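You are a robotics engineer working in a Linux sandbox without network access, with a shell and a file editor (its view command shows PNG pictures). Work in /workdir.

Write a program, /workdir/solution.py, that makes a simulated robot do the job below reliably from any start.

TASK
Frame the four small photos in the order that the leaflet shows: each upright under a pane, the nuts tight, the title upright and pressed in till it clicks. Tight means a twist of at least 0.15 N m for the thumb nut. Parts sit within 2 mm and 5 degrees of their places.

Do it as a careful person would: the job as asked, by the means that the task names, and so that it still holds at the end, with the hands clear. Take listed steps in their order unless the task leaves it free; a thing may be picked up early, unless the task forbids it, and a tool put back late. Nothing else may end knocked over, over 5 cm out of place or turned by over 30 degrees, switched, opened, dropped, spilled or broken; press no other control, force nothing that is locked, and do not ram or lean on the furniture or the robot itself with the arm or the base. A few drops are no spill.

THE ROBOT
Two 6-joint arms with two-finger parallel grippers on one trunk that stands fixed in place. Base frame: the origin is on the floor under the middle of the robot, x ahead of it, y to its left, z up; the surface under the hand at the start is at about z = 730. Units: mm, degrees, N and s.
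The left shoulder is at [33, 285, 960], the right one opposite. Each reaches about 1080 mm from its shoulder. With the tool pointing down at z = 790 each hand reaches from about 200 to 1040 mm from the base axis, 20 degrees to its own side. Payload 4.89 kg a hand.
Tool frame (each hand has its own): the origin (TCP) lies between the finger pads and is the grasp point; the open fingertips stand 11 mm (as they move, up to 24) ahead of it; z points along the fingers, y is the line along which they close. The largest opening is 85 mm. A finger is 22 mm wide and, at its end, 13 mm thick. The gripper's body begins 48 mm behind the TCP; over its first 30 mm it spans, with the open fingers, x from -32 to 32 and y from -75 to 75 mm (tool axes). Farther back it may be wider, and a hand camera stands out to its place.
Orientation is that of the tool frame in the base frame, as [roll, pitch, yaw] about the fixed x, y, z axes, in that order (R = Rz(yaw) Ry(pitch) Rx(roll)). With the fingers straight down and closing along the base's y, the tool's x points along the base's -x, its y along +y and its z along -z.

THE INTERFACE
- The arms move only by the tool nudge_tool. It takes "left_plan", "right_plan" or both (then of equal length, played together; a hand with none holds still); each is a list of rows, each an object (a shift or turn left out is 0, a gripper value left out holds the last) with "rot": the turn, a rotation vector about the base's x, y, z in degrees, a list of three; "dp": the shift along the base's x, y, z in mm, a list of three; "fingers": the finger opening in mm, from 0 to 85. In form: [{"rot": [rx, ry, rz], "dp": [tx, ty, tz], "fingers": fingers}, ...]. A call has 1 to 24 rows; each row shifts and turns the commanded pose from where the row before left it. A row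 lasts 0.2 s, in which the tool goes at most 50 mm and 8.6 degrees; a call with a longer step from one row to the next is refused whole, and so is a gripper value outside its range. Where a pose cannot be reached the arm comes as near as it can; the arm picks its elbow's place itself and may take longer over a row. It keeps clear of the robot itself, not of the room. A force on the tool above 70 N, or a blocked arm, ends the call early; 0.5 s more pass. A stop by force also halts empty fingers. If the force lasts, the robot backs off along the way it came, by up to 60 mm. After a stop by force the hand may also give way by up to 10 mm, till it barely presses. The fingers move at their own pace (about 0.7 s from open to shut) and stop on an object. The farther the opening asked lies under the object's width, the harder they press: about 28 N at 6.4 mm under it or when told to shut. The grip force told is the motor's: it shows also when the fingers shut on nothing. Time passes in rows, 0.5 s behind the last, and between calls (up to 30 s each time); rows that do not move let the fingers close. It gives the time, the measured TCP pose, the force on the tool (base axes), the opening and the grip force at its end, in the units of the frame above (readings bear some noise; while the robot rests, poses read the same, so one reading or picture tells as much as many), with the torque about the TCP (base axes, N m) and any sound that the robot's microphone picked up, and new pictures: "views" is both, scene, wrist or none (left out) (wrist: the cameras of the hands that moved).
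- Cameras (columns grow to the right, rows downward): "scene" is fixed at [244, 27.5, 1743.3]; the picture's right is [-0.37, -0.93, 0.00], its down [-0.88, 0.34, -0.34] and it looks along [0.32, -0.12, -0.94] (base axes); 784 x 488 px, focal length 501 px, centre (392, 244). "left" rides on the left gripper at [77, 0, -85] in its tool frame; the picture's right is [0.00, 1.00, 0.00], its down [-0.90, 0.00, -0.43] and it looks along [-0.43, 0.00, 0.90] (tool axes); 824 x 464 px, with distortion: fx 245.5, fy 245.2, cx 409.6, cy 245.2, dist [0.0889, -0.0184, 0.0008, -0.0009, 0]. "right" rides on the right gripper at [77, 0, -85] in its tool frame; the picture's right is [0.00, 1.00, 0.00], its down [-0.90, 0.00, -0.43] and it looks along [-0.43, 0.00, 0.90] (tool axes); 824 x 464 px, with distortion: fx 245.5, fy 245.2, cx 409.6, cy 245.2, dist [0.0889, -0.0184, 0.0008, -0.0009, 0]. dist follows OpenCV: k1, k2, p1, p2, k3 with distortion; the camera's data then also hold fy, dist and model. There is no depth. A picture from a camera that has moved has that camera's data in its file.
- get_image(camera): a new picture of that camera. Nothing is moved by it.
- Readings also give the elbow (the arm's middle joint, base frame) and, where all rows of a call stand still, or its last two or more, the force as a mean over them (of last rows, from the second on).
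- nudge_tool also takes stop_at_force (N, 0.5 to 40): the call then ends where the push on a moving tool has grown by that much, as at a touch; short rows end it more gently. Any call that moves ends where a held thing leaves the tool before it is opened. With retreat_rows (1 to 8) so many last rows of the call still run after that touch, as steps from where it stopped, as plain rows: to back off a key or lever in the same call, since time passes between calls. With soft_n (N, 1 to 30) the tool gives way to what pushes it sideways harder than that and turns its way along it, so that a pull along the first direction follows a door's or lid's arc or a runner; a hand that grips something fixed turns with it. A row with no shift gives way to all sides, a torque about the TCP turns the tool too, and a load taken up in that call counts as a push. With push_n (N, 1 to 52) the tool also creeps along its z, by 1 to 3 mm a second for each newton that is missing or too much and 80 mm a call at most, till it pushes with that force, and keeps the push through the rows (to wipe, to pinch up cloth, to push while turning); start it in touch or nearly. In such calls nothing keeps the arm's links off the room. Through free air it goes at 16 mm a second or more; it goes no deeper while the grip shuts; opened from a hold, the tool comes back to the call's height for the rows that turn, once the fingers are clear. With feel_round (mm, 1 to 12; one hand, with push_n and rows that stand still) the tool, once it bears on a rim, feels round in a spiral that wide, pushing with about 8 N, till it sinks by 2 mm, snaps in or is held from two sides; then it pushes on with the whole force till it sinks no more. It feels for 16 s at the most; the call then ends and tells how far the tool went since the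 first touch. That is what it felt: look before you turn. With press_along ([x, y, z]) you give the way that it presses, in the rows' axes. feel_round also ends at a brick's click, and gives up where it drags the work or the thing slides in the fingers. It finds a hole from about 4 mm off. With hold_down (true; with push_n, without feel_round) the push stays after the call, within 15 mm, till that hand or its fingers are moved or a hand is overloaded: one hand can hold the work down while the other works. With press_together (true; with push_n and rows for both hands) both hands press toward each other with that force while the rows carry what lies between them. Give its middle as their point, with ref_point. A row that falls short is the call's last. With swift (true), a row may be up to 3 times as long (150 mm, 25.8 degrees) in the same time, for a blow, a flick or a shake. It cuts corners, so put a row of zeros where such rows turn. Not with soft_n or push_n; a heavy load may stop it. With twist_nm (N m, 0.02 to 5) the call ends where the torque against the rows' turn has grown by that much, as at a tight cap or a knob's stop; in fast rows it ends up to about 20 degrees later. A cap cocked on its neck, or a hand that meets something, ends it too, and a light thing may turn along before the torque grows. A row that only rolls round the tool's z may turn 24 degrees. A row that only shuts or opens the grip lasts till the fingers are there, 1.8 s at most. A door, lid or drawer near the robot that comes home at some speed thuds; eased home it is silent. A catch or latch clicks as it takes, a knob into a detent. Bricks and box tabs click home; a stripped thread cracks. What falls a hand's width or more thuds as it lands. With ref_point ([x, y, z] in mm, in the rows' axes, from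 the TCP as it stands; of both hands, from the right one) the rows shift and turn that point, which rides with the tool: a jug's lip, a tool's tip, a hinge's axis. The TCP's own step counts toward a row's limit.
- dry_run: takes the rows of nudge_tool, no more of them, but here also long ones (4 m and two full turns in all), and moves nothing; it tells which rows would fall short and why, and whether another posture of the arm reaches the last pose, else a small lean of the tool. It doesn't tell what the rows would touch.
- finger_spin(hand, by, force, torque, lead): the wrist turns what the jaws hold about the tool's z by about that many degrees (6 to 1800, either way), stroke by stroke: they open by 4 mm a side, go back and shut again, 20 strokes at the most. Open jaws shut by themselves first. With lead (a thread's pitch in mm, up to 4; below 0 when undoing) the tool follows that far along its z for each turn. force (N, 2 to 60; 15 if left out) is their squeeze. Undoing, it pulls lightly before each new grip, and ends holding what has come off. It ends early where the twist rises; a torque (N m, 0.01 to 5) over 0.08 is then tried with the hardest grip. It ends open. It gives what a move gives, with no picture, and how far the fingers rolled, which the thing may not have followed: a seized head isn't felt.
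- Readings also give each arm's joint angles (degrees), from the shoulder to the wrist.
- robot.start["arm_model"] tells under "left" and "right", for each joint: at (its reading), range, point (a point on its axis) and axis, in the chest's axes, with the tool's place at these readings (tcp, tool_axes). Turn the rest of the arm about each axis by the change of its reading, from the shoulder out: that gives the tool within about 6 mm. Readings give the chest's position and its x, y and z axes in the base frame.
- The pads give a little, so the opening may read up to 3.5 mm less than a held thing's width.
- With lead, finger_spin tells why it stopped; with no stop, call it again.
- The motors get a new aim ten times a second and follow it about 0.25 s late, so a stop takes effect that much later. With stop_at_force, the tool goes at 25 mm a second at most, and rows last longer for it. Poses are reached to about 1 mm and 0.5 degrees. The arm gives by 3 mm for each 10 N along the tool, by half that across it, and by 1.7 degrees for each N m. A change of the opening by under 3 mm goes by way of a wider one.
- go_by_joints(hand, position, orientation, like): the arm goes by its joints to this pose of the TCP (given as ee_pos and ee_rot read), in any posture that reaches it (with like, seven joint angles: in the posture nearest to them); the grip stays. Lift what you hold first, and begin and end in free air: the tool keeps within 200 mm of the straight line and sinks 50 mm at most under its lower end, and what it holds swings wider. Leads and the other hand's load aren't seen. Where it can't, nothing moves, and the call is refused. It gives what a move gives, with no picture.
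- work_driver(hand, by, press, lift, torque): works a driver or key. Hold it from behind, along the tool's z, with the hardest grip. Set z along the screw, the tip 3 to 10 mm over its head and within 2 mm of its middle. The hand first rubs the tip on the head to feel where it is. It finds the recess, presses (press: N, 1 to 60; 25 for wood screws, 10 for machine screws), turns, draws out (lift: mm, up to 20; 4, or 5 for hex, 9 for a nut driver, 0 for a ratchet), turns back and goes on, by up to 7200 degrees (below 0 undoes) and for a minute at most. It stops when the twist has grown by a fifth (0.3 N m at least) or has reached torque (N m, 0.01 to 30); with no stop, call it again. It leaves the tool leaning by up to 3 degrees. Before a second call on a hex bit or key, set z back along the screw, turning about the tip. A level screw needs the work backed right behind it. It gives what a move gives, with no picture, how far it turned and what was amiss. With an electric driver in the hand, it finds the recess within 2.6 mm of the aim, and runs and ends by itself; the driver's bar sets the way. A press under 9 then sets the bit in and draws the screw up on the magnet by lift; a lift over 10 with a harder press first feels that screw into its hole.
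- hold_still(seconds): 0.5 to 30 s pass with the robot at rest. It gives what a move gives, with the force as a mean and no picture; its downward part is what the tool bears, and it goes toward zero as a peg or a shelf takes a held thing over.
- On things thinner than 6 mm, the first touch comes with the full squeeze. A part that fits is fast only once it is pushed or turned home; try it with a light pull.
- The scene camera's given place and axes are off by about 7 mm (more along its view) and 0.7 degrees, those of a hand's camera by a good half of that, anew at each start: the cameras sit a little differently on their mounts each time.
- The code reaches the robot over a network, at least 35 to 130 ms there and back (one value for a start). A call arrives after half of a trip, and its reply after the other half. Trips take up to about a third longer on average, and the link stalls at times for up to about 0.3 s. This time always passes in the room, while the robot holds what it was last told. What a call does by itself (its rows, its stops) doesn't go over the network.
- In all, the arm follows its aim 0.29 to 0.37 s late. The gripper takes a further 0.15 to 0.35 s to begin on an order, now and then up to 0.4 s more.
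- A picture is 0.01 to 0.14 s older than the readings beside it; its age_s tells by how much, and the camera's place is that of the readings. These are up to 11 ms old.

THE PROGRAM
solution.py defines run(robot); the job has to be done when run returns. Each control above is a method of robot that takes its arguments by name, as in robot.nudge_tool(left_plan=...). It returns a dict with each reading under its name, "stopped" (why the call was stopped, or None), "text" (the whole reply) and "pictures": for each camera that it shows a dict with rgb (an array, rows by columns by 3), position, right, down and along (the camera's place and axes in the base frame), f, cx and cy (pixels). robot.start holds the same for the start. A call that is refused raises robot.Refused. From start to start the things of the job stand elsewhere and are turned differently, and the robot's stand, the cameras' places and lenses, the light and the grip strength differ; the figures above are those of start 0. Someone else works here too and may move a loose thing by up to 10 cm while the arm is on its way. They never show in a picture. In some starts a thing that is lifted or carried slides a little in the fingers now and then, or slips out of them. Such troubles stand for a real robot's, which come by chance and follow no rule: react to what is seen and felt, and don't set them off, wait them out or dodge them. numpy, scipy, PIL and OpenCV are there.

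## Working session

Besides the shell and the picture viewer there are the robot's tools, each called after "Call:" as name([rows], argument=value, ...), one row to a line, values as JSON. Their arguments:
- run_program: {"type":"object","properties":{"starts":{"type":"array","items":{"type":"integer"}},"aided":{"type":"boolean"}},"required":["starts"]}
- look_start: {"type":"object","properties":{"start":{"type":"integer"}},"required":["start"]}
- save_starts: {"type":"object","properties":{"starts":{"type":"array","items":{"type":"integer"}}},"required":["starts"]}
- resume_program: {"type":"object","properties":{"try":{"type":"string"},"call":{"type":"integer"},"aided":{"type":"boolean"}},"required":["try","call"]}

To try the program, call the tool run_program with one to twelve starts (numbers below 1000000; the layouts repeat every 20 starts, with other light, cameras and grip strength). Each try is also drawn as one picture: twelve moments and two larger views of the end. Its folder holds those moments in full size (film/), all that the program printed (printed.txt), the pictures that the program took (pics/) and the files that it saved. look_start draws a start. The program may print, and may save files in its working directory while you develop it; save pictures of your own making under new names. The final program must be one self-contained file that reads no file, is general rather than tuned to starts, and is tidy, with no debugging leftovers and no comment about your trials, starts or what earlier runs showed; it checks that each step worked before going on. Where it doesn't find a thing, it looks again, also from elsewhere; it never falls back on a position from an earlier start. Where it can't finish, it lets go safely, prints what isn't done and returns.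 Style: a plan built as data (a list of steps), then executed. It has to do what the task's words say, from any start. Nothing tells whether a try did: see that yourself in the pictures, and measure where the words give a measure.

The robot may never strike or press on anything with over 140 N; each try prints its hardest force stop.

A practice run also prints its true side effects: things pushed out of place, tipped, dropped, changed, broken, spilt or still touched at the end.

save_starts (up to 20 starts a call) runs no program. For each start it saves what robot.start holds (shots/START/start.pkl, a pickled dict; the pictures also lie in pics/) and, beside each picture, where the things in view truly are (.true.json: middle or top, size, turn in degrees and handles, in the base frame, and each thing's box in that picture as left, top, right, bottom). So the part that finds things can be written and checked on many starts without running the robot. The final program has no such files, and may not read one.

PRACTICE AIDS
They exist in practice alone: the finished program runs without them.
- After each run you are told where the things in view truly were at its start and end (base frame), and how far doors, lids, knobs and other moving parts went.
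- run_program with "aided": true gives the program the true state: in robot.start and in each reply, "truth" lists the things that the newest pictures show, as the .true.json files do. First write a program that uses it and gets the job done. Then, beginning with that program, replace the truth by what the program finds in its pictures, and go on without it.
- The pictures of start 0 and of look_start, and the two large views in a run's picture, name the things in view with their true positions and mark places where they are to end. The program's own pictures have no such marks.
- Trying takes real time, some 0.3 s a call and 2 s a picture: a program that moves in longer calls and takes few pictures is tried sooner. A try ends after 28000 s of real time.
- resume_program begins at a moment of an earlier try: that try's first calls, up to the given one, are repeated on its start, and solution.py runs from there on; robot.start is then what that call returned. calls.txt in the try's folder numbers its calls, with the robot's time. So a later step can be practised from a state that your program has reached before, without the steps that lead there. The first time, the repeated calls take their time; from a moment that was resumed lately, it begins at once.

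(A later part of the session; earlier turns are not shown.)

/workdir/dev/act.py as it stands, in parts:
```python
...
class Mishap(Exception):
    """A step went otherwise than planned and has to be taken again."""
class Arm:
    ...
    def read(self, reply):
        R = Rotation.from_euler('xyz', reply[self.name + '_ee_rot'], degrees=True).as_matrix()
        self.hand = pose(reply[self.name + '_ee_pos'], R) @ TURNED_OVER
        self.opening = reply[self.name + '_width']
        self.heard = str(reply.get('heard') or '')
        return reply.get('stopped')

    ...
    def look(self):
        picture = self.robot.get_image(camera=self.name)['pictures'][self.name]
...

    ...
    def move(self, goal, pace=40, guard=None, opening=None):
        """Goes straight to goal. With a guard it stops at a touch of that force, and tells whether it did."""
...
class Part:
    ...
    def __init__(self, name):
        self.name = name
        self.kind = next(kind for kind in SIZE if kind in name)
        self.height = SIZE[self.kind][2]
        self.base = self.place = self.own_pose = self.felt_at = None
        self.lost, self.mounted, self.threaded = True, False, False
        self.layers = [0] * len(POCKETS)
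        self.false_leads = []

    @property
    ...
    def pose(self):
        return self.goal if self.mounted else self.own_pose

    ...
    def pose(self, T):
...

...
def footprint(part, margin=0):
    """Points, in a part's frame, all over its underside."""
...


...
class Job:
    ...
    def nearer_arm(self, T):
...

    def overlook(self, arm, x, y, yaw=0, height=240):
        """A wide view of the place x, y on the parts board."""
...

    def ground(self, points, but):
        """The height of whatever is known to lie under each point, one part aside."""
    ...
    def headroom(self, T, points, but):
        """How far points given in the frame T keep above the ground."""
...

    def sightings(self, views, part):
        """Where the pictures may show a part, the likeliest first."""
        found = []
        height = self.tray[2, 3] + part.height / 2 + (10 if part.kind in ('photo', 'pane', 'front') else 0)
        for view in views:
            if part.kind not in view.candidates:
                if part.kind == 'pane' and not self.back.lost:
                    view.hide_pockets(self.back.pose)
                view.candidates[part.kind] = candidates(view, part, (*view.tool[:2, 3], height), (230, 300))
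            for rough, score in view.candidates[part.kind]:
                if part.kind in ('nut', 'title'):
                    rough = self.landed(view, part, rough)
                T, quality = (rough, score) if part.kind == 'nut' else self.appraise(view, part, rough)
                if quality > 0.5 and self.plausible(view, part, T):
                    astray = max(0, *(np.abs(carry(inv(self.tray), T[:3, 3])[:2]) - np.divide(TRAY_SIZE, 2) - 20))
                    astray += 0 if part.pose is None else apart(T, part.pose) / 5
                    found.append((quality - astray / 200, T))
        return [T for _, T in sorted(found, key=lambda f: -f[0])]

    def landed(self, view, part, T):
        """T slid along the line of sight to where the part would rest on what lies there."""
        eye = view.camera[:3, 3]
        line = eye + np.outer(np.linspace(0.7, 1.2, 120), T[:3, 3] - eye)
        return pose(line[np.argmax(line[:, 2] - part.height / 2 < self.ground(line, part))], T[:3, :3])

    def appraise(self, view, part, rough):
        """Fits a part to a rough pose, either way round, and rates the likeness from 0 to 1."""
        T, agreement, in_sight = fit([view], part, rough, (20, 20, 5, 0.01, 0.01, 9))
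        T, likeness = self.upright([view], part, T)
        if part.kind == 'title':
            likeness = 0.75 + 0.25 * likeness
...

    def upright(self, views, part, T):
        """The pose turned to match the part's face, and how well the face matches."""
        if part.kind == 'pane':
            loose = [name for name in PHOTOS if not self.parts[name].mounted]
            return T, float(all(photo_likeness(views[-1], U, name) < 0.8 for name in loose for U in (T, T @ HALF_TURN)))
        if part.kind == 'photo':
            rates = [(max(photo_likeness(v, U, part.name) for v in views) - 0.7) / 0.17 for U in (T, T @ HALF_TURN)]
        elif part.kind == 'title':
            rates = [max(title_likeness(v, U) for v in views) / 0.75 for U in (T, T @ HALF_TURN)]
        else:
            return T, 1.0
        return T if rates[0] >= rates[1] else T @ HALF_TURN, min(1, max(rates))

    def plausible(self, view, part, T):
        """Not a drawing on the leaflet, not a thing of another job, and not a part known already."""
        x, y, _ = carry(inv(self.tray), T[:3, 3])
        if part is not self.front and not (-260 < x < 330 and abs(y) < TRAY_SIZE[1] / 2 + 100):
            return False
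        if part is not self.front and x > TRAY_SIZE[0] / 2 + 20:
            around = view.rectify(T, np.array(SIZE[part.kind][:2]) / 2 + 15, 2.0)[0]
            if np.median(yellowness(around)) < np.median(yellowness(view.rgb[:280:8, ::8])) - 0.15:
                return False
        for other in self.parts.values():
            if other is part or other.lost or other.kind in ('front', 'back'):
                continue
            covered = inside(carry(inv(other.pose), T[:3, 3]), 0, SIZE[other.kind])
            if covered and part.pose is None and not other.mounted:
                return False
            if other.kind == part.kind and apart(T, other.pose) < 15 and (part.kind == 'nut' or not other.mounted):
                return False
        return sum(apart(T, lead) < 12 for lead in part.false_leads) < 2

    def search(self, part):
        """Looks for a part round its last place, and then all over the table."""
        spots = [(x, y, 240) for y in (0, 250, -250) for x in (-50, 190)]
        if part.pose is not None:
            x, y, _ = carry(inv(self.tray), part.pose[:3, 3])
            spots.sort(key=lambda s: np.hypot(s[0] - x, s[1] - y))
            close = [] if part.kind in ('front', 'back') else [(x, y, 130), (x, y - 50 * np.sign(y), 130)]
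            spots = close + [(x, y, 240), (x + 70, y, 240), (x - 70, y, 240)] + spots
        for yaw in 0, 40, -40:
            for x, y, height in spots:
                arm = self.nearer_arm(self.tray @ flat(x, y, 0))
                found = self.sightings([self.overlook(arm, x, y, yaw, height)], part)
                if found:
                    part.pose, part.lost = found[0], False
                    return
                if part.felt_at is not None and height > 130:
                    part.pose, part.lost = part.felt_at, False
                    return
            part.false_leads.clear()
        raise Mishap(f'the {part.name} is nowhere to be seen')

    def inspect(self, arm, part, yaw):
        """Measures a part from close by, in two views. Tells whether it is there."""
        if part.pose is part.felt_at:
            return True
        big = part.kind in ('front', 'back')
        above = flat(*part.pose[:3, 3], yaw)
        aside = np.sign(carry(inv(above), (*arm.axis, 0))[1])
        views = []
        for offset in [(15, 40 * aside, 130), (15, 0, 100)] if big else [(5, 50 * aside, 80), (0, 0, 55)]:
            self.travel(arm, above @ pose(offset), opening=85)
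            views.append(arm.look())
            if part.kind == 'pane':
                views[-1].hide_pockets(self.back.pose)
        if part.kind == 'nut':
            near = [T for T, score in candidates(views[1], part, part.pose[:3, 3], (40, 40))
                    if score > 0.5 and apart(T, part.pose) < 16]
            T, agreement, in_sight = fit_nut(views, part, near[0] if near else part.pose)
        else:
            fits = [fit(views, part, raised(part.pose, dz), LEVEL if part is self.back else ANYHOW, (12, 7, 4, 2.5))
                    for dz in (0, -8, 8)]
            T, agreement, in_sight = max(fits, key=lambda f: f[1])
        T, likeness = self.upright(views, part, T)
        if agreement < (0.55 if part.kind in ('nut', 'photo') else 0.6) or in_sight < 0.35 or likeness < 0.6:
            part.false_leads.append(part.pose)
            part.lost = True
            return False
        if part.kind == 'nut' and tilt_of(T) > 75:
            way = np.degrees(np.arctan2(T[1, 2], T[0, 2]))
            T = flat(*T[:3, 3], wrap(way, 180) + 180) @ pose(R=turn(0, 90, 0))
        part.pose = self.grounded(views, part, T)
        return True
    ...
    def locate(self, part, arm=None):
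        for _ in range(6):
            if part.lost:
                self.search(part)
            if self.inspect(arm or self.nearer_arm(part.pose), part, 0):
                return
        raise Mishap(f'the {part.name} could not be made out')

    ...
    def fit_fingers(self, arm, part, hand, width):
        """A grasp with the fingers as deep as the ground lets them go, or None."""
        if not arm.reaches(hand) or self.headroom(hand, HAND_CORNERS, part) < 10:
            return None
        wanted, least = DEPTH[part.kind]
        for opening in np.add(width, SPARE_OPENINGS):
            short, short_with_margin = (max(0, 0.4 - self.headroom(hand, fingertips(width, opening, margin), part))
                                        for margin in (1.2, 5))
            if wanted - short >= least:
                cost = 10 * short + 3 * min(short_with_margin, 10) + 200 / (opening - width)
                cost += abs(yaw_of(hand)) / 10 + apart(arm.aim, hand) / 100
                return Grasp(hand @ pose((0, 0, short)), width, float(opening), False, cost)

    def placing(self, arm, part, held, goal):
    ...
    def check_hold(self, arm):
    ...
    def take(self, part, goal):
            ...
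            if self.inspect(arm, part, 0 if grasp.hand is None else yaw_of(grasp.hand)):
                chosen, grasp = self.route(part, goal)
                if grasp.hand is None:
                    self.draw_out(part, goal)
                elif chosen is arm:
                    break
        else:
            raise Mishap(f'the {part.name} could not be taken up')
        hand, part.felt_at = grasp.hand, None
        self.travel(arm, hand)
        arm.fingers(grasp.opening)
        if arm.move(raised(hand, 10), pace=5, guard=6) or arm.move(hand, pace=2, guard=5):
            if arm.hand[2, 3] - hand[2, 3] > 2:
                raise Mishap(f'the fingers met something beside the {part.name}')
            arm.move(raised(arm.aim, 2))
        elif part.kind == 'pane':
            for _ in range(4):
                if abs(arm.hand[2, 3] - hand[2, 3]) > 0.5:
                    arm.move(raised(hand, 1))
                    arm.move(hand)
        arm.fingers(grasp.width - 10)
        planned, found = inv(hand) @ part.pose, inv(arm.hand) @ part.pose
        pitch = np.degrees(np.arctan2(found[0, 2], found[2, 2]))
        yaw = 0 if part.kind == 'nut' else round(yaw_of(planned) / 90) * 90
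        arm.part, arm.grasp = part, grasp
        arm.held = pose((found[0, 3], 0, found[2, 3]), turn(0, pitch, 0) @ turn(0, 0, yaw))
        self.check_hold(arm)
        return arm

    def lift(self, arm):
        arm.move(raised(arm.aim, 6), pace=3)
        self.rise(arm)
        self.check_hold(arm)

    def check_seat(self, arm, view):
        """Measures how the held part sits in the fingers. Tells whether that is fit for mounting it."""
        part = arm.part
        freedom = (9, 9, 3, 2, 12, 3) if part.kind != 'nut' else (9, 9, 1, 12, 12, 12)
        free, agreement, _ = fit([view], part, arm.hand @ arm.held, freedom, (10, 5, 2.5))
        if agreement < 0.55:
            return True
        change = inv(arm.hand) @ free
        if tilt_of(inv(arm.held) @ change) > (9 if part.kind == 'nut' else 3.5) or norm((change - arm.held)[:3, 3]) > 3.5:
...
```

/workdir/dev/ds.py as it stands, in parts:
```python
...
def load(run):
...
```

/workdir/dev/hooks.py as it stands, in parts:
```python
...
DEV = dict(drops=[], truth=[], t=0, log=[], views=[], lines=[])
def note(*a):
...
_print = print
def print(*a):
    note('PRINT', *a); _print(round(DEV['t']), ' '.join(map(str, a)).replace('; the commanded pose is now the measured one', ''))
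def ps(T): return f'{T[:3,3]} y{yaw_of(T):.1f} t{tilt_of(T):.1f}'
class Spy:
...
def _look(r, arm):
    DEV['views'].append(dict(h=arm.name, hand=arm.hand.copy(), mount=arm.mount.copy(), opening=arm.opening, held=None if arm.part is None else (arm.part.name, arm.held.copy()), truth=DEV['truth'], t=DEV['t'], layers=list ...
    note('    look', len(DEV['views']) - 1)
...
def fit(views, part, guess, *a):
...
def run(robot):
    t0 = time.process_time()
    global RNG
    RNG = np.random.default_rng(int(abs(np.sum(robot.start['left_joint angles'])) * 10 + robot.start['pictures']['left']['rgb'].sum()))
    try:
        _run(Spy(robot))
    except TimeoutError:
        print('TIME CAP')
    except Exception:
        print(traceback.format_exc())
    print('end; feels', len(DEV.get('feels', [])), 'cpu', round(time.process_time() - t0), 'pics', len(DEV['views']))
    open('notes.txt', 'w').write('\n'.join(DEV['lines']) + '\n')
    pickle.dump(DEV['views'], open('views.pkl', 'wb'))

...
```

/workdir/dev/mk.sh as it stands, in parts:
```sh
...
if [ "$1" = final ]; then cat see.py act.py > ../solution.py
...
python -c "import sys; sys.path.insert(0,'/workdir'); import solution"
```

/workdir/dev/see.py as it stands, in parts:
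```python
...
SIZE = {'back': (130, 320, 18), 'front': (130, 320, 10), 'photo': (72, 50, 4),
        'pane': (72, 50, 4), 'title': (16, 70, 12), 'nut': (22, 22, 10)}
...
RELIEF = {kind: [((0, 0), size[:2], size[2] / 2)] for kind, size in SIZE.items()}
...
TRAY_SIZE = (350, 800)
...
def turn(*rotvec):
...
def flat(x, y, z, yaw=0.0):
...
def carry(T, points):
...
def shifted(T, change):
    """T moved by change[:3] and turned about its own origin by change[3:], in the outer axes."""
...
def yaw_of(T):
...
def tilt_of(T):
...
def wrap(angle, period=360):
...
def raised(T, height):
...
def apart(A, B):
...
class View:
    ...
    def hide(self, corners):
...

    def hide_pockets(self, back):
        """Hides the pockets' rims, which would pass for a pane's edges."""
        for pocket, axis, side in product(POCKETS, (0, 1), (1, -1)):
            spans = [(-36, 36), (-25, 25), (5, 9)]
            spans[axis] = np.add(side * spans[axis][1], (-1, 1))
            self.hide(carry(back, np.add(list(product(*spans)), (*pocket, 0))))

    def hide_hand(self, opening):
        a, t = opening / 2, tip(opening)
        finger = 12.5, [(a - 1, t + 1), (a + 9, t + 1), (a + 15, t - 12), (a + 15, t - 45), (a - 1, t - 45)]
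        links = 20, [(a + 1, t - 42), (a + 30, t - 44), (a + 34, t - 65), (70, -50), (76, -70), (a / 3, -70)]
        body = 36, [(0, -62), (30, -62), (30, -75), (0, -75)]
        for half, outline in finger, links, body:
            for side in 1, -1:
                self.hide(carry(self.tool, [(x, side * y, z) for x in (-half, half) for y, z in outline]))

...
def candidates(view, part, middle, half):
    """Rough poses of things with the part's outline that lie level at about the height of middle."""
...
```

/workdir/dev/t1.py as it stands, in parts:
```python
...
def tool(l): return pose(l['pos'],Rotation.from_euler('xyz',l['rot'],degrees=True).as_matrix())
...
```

```bash
cd /workdir; python - <<'EOF'
import pickle
vs = pickle.load(open('runs/013_start60/views.pkl','rb')); last=None
for k,d in enumerate(vs):
    f=[(t['centre'],t['yaw'],t['tilt']) for t in d['truth'] if 'front' in t['name']]
    if f!=last: print(k,d['t'],f, d['hand'][:3,3].round()); last=f
vs = pickle.load(open('runs/013_start62/views.pkl','rb'))
print([(t['centre'],t['yaw'],t['tilt']) for t in vs[40]['truth'] if 'beach' in t['name']])
EOF
grep -v '      \. ' runs/013_start60/notes.txt | awk '$1>=662 && $1<=1000' | grep -E "PRINT|True|took|set down" | cut -c1-150 | head -30
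```

```text
0 6.2 [([530.0, -50.0, 754.0], -90.0, 0)] [620.  -1. 980.]
186 941.8 [([251.0, -237.0, 32.0], -176.0, 11)] [545. -30. 841.]
189 1010.8 [([252.0, -237.0, 31.0], -176.0, 11)] [ 517. -435.  831.]
191 1040.5 [([252.0, -238.0, 31.0], -176.0, 11)] [723. -90. 880.]
209 1205.0 [([253.0, -238.0, 31.0], -176.0, 11)] [721. -88. 879.]
218 1271.4 [([254.0, -239.0, 31.0], -176.0, 11)] [560. -50. 869.]
[([691.0, 269.0, 754.0], -92.0, 35)]
 738.5 PRINT pane 1: the pane 1 could not be taken up
 742.5   inspect back right True [708.3 -49.6 747.6] y0.4 t0.0
 849.6 PRINT pane 1: the pane 1 could not be taken up
 853.4   inspect back right True [708.4 -49.4 747.6] y0.4 t0.0
 913.8   inspect pane 1 right True [ 614.7 -168.4  752.1] y20.7 t14.4
 926.1   took pane 1 right held [-10.8   0.  -18.8] y0.0 t0.0 direct False cost 165.81
 940.2   set down [537.   21.9 760.6] y0.0 t0.0
 943.3   inspect pane 1 right True [538.2  21.4 751.1] y0.2 t0.0
 955.1   took pane 1 right held [ -0.3   0.  -18.5] y0.0 t0.1 direct True cost 18.25
 960.1   seat True [ -0.3   0.  -18.5] y0.0 t0.1
```

```bash
cd /workdir; awk '$1>=913 && $1<=941' runs/013_start60/notes.txt | cut -c1-190;  awk '$1>=345 && $1<=354.1' runs/013_start67/notes.txt | cut -c1-190
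```

```text
 913.8       . 528 r nudge_ 3 [ -5.   49.8 -25. ] [85]  -> [ 615.  -167.   811.7] [ 179.9   -0.1 -179.9] F [-0.8  0.3 -0.1] w 85.1   
 913.8     look 185
 913.8     fit inspect pane [ 614.7 -168.4  752.1] y20.7 t14.4 moved [-2.3  0.1 -2.3] agree 0.65 sight 1.0 err [-0.3 -0.4  1.1] yaw 0.7 truetilt 15
 913.8     fit inspect pane [ 614.7 -168.4  752.1] y20.7 t14.4 moved [-2.3  0.1  5.7] agree 0.65 sight 1.0 err [-0.3 -0.4  1.1] yaw 0.7 truetilt 15
 913.8     fit inspect pane [ 614.7 -168.4  752.1] y20.7 t14.4 moved [ -2.3   0.1 -10.3] agree 0.65 sight 1.0 err [-0.3 -0.4  1.1] yaw 0.7 truetilt 15
 913.8   inspect pane 1 right True [ 614.7 -168.4  752.1] y20.7 t14.4
 918.8       . 530 r nudge_ 5 [ 4.3  3.7 -0.4] []  -> [ 620.5 -165.2  810.2] [-175.8   13.7 -158.7] F [0.2 0.  0.8] w 85.1   
 920.5       . 531 r nudge_ 1 [0 0 0] [61.0]  -> [ 620.5 -165.2  810.2] [-175.8   13.7 -158.8] F [-0.1 -0.8 -0.2] w 61.4   
 922.5       . 532 r nudge_ 6 [  0.1   0.1 -26.7] [] {'stop_at_force': 6} -> [ 620.7 -165.1  783.4] [-175.8   13.7 -158.8] F [-1.1 -1.   0.2] w 61.4   
 924.5       . 533 r nudge_ 6 [  0.   0. -10.] [] {'stop_at_force': 5} -> [ 620.3 -166.2  772.7] [-175.8   13.7 -158.8] F [-0.6 -0.6  0.5] w 61.4   
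 926.1       . 534 r nudge_ 1 [0 0 0] [40]  -> [ 620.3 -166.2  773. ] [-175.9   13.7 -158.8] F [-0.1  0.   0.1] w 50.1   
 926.1   took pane 1 right held [-10.8   0.  -18.8] y0.0 t0.0 direct False cost 165.81
 927.7       . 535 r nudge_ 4 [0. 0. 6.] []  -> [ 619.7 -165.   779.5] [-175.8   13.7 -158.7] F [-0.4 -0.3 -0.5] w 50.1   
 929.1       . 536 r nudge_ 3 [ 0.   0.  38.6] []  -> [ 620.1 -165.1  818.8] [-175.8   13.7 -158.8] F [-0.4  0.3 -1.1] w 50.1   
 931.3       . 537 r nudge_ 7 [-72.7 186.6  -0.2] []  -> [544.7  22.2 816.9] [ 179.9   -0.2 -179.9] F [0.  0.5 0. ] w 50.1  HEARD thud 
 933.3       . 538 r nudge_ 6 [  0.6  -0.1 -26.2] [] {'stop_at_force': 5} -> [549.4  21.4 791.5] [ 179.9   -0.1 -179.8] F [0.5 0.8 0. ] w 50.1   
 937.5       . 539 r nudge_ 17 [  0.   0. -16.] [] {'stop_at_force': 3} -> [549.2  21.5 775.8] [ 179.9   -0.1 -179.8] F [ 0.1  0.1 -0.6] w 50.1   
 938.9       . 540 r nudge_ 1 [0 0 0] [57]  -> [549.3  21.6 775.8] [ 179.9   -0.1 -179.8] F [-0.5 -0.2 -0.2] w 57.0   
 940.2       . 541 r nudge_ 3 [ 0.   0.  34.2] []  -> [550.7  18.8 810.6] [ 179.9   -0.1 -179.9] F [-0.5  0.3 -0.3] w 57.0   
 940.2   set down [537.   21.9 760.6] y0.0 t0.0
 347.0       . 178 l nudge_ 3 [-0.2 -4.4 -0.2] []  -> [596.5 405.  810.9] [-170.1    5.1  -29.2] F [ 0.8  0.4 -0.4] w 85.2   
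 348.4       . 179 l nudge_ 1 [0 0 0] [61.0]  -> [596.5 405.  810.9] [-170.1    5.1  -29.2] F [ 0.5 -0.3 -0.8] w 61.3   
 350.6       . 180 l nudge_ 7 [ -0.1  -0.4 -31.6] [] {'stop_at_force': 6} -> [596.7 404.1 778.8] [-170.1    5.1  -29.2] F [0.4 0.2 0.1] w 61.3   
 352.5       . 181 l nudge_ 6 [  0.   0. -10.] [] {'stop_at_force': 5} -> [597.2 404.1 769.1] [-170.1    5.1  -29.2] F [-0.2  0.   0.3] w 61.3   
 354.1       . 182 l nudge_ 1 [0 0 0] [40]  -> [597.  403.4 771.7] [-170.3    5.   -29.3] F [-1.9 -1.8  6.4] w 40.2   
 354.1 PRINT winter photo: the winter photo is not in the fingers
```

View /workdir/runs/013_start62/film.png

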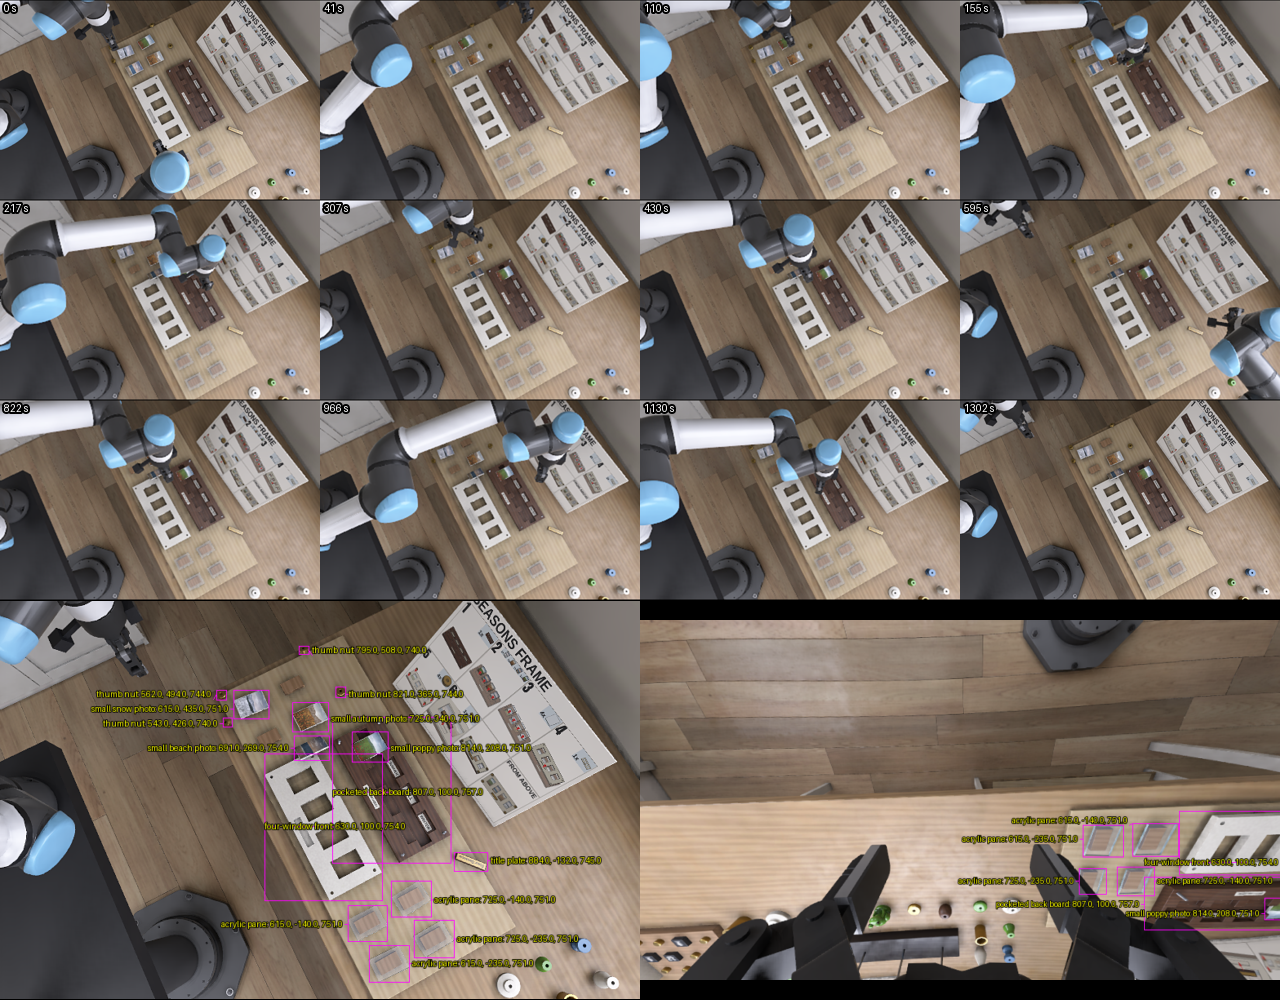

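```bash
cd /workdir/dev; python - <<'EOF'
s = open('see.py').read()
def rep(a, b, n=1):
    global s
    assert s.count(a) == n, (s.count(a), a)
    s = s.replace(a, b)
a = s.index("    def hide_pockets(self"); b = s.index("    def hide_hand(self")
s = s[:a] + '''    def hide_edges(self, kind, T):
        """Hides a part's edges, and the upper walls under them."""
        top = SIZE[kind][2] / 2
        for (middle, size, _), axis, side in product(RELIEF[kind], (0, 1), (1, -1)):
            spans = [(-size[0] / 2, size[0] / 2), (-size[1] / 2, size[1] / 2), (top - 4, top)]
            spans[axis] = np.add(side * size[axis] / 2, (-1.2, 0.8) if side > 0 else (-0.8, 1.2))
            self.hide(carry(T, np.add(list(product(*spans)), (*middle, 0))))

''' + s[b:]
open('see.py', 'w').write(s)

s = open('act.py').read()
a = s.index("    def sightings(self"); b = s.index("    def landed(self")
s = s[:a] + '''    def unclutter(self, view, part):
        """A pane is faint, and the edges of other things would pass for its own."""
        for other in self.parts.values():
            if part.kind == 'pane' and other is not part and not other.lost and not other.mounted:
                view.hide_edges(other.kind, other.pose)
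        return view

    def sightings(self, views, part, leans=((0, 0),)):
        """Where pictures of one place may show a part, as pairs of a rating and a pose."""
        found, tried = [], []
        height = self.tray[2, 3] + part.height / 2 + (10 if part.kind in ('photo', 'pane', 'front') else 0)
        for view in views:
            if part.kind not in view.candidates:
                view.candidates[part.kind] = candidates(view, part, (*view.tool[:2, 3], height), (230, 300))
            for rough, score in view.candidates[part.kind]:
                if part.kind in ('nut', 'title'):
                    rough = self.landed(view, part, rough)
                if any(apart(rough, T) < 5 and abs(wrap(yaw_of(rough) - yaw_of(T))) < 7 for T in tried):
                    continue
                tried.append(rough)
                for lean in leans:
                    T = rough @ pose(R=turn(*lean, 0))
                    T, quality = (rough, score) if part.kind == 'nut' else self.appraise(views, part, T)
                    if quality > 0.55 and self.plausible(view, part, T):
                        astray = max(0, *(np.abs(carry(inv(self.tray), T[:3, 3])[:2]) - np.divide(TRAY_SIZE, 2) - 20))
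                        astray += 0 if part.pose is None else apart(T, part.pose) / 5
                        found.append((quality - astray / 200, T))
        return found

''' + s[b:]
a = s.index("    def appraise(self"); b = s.index("    def upright(self")
s = s[:a] + '''    def appraise(self, views, part, rough):
        """Fits a part to a rough pose, either way round, and rates the likeness from 0 to 1."""
        tilt = 12 if len(views) > 1 and part.kind != 'back' else 0.01
        T, agreement, in_sight = fit(views, part, rough, (20, 20, 5, tilt, tilt, 9))
        if agreement < 0.5:
            return T, 0.0
        T, likeness = self.upright(views, part, T)
        if part.kind == 'title':
            likeness = 0.75 + 0.25 * likeness
        return T, agreement * min(1, in_sight / (0.4 if part.kind == 'pane' else 0.7)) * likeness

''' + s[b:]
a = s.index("    def search(self"); b = s.index("    def inspect(self")
s = s[:a] + '''    def search(self, part):
        """Looks for a part round its last place, and then all over the table."""
        spots = [(x, y, 240) for y in (0, 250, -250) for x in (-50, 190)]
        if part.pose is not None:
            x, y, _ = carry(inv(self.tray), part.pose[:3, 3])
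            spots.sort(key=lambda s: np.hypot(s[0] - x, s[1] - y))
            spots = [(x, y, 140)] * (part.kind not in ('front', 'back')) + [(x, y, 240)] + spots
        for yaw in 0, 40:
            for x, y, height in spots:
                arm = self.nearer_arm(self.tray @ flat(x, y, 0))
                views = [self.unclutter(self.overlook(arm, x, y + side, yaw, height), part) for side in (-40, 40)]
                found = self.sightings(views, part)
                if not found and part.kind in ('photo', 'pane', 'title'):
                    found = self.sightings(views, part, ((30, 0), (-30, 0), (0, 22), (0, -22)))
                if found or part.felt_at is not None:
                    part.pose = max(found, key=lambda f: f[0])[1] if found else part.felt_at
                    part.lost = False
                    return
            part.false_leads.clear()
        raise Mishap(f'the {part.name} is nowhere to be seen')

''' + s[b:]
rep("""            views.append(arm.look())
            if part.kind == 'pane':
                views[-1].hide_pockets(self.back.pose)
""", """            views.append(self.unclutter(arm.look(), part))
""")
rep("""            if part.lost:
                for T in self.sightings(views, part)[:1]:
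                    part.pose, part.lost = T, False
""", """            found = part.lost and [f for view in views for f in self.sightings([self.unclutter(view, part)], part)]
            if found:
                part.pose, part.lost = max(found, key=lambda f: f[0])[1], False
""")
rep("""        if agreement < (0.55 if part.kind in ('nut', 'photo') else 0.6) or""", """        if agreement < (0.6 if big else 0.55) or""")
rep("""        if part is not self.front and x > TRAY_SIZE[0] / 2 + 20:""", """        if part.kind == 'pane' and T[2, 3] < self.ground(T[None, :3, 3], part)[0] - 9:
            return False
        if part is not self.front and x > TRAY_SIZE[0] / 2 + 20:""")
rep("""    def lift(self, arm):
        arm.move(raised(arm.aim, 6), pace=3)
""", """    def lift(self, arm):
        \"\"\"Lifts the held part; a card with an end under something is first slid out.\"\"\"
        part = arm.part
        if part.kind in ('photo', 'pane'):
            ways = [turn(0, 0, way)[:, 0] for way in range(0, 360, 30)]
            for shift in [np.zeros(3)] + [way * distance for distance in range(6, 60, 6) for way in ways]:
                if self.headroom(part.pose @ pose(shift), footprint(part, -3), part) > -part.height - 2:
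                    if shift.any():
                        shift = part.pose[:3, :3] @ shift * (1 + 6 / norm(shift))
                        arm.move(shifted(arm.aim, np.r_[shift + (0, 0, 1), 0, 0, 0]), pace=2, guard=6)
                    break
        arm.move(raised(arm.aim, 6), pace=3)
""")
rep("""        self.false_leads = []
""", """        self.false_leads, self.failed_hands = [], []
""")
rep("""                cost += abs(yaw_of(hand)) / 10 + apart(arm.aim, hand) / 100
""", """                cost += abs(yaw_of(hand)) / 10 + apart(arm.aim, hand) / 100
                cost += 70 * sum(apart(hand, T) < 8 and tilt_of(inv(T) @ hand) < 4 for T in part.failed_hands)
""")
rep("""        hand, part.felt_at = grasp.hand, None
""", """        hand, part.felt_at = grasp.hand, None
        part.failed_hands.append(hand)
""")
rep("""        self.check_hold(arm)
        return arm

    def lift""", """        self.check_hold(arm)
        part.failed_hands.pop()
        return arm

    def lift""")
open('act.py', 'w').write(s)
h = open('hooks.py').read()
h = h.replace("layers=list(DEV['job'].back.layers)", "layers=list(DEV['job'].back.layers), known={p.name: (p.pose, p.lost, p.mounted) for p in DEV['job'].parts.values()}, tray=DEV['job'].tray")
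h = h.replace("    note('PRINT', *a); _print(round", "    note('PRINT', *a)\n    if 'TEST DROP' not in str(a): _print(round")
h = h.replace("print('end; feels',", "print('end; drops', len(DEV['drops']), 'feels',")
open('hooks.py', 'w').write(h)
EOF
grep -n "def survey" -A14 act.py
```

```text
501:    def survey(self, _):
502-        views = []
503-        for arm in self.arms:
504-            if self.front.lost:
505-                self.search(self.front)
506-            views += [self.learn_camera(arm), self.overlook(arm, 190, 250 * arm.side)]
507-        for part in sorted(self.parts.values(), key=lambda part: part.kind == 'nut'):
508-            found = part.lost and [f for view in views for f in self.sightings([self.unclutter(view, part)], part)]
509-            if found:
510-                part.pose, part.lost = max(found, key=lambda f: f[0])[1], False
511-
512-    # ------------------------------------------------------------ choosing grips and ways
513-
514-    def grasps(self, arm, part):
515-        """The ways in which an arm can take a part up."""
```

```bash
cd /workdir; ls; ls dev runs; wc -l dev/*.py; cat dev/mk.sh
```

```text
dev
pics
runs
shots
solution.py
start0
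dev:
act.py
act_v1.py
act_v2.py
base.py
crop.py
ds.py
e1.py
e2.py
e3.py
e4.py
geo.py
hooks.py
l1.py
l2.py
l3.py
l4.py
m1.py
m2.py
mk.sh
mont.py
see.py
see_v1.py
show.py
t1.py
t2.py
t3.py
t4.py
t5.py
t6.py
t7.py
t8.py
t9.py

runs:
002_start0
003_start0
004_start0
005_start0
006_start0
007_start0
008_start0
008_start4
009_start20
009_start21
009_start22
009_start24
009_start25
009_start27
009_start29
009_start32
009_start33
009_start34
009_start35
009_start38
010_start0
010_start12
010_start5
011_start0
011_start1
011_start12
011_start18
011_start2
011_start3
011_start5
011_start7
012_start40
012_start41
012_start45
012_start47
012_start49
012_start52
013_start60
013_start62
013_start63
013_start64
013_start66
013_start67
013_start68
013_start70
013_start71
013_start73
   928 dev/act.py
   738 dev/act_v1.py
   794 dev/act_v2.py
    96 dev/base.py
    15 dev/crop.py
    10 dev/ds.py
    21 dev/e1.py
    30 dev/e2.py
    24 dev/e3.py
    15 dev/e4.py
    21 dev/geo.py
   117 dev/hooks.py
    10 dev/l1.py
     4 dev/l2.py
    60 dev/l3.py
    61 dev/l4.py
    22 dev/m1.py
    14 dev/m2.py
    15 dev/mont.py
   459 dev/see.py
   409 dev/see_v1.py
    58 dev/show.py
    19 dev/t1.py
    12 dev/t2.py
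    34 dev/t3.py
    31 dev/t4.py
    20 dev/t5.py
    29 dev/t6.py
    12 dev/t7.py
    13 dev/t8.py
    18 dev/t9.py
  4109 total
#!/bin/bash
# usage: mk.sh final | mk.sh dev QUICK "SKIPLIST" CAP TRIES CHAOS MAXDROP
cd /workdir/dev
if [ "$1" = final ]; then cat see.py act.py > ../solution.py
else (cat see.py act.py; echo; echo "QUICK = ${2:-0}; SKIP = [${3}]; CAP = ${4:-1200}; DEV_TRIES = ${5:-4}; CHAOS = ${6:-0}; MAXDROP = ${7:-2}"; cat hooks.py) > ../solution.py; fi
python -c "import sys; sys.path.insert(0,'/workdir'); import solution"
```

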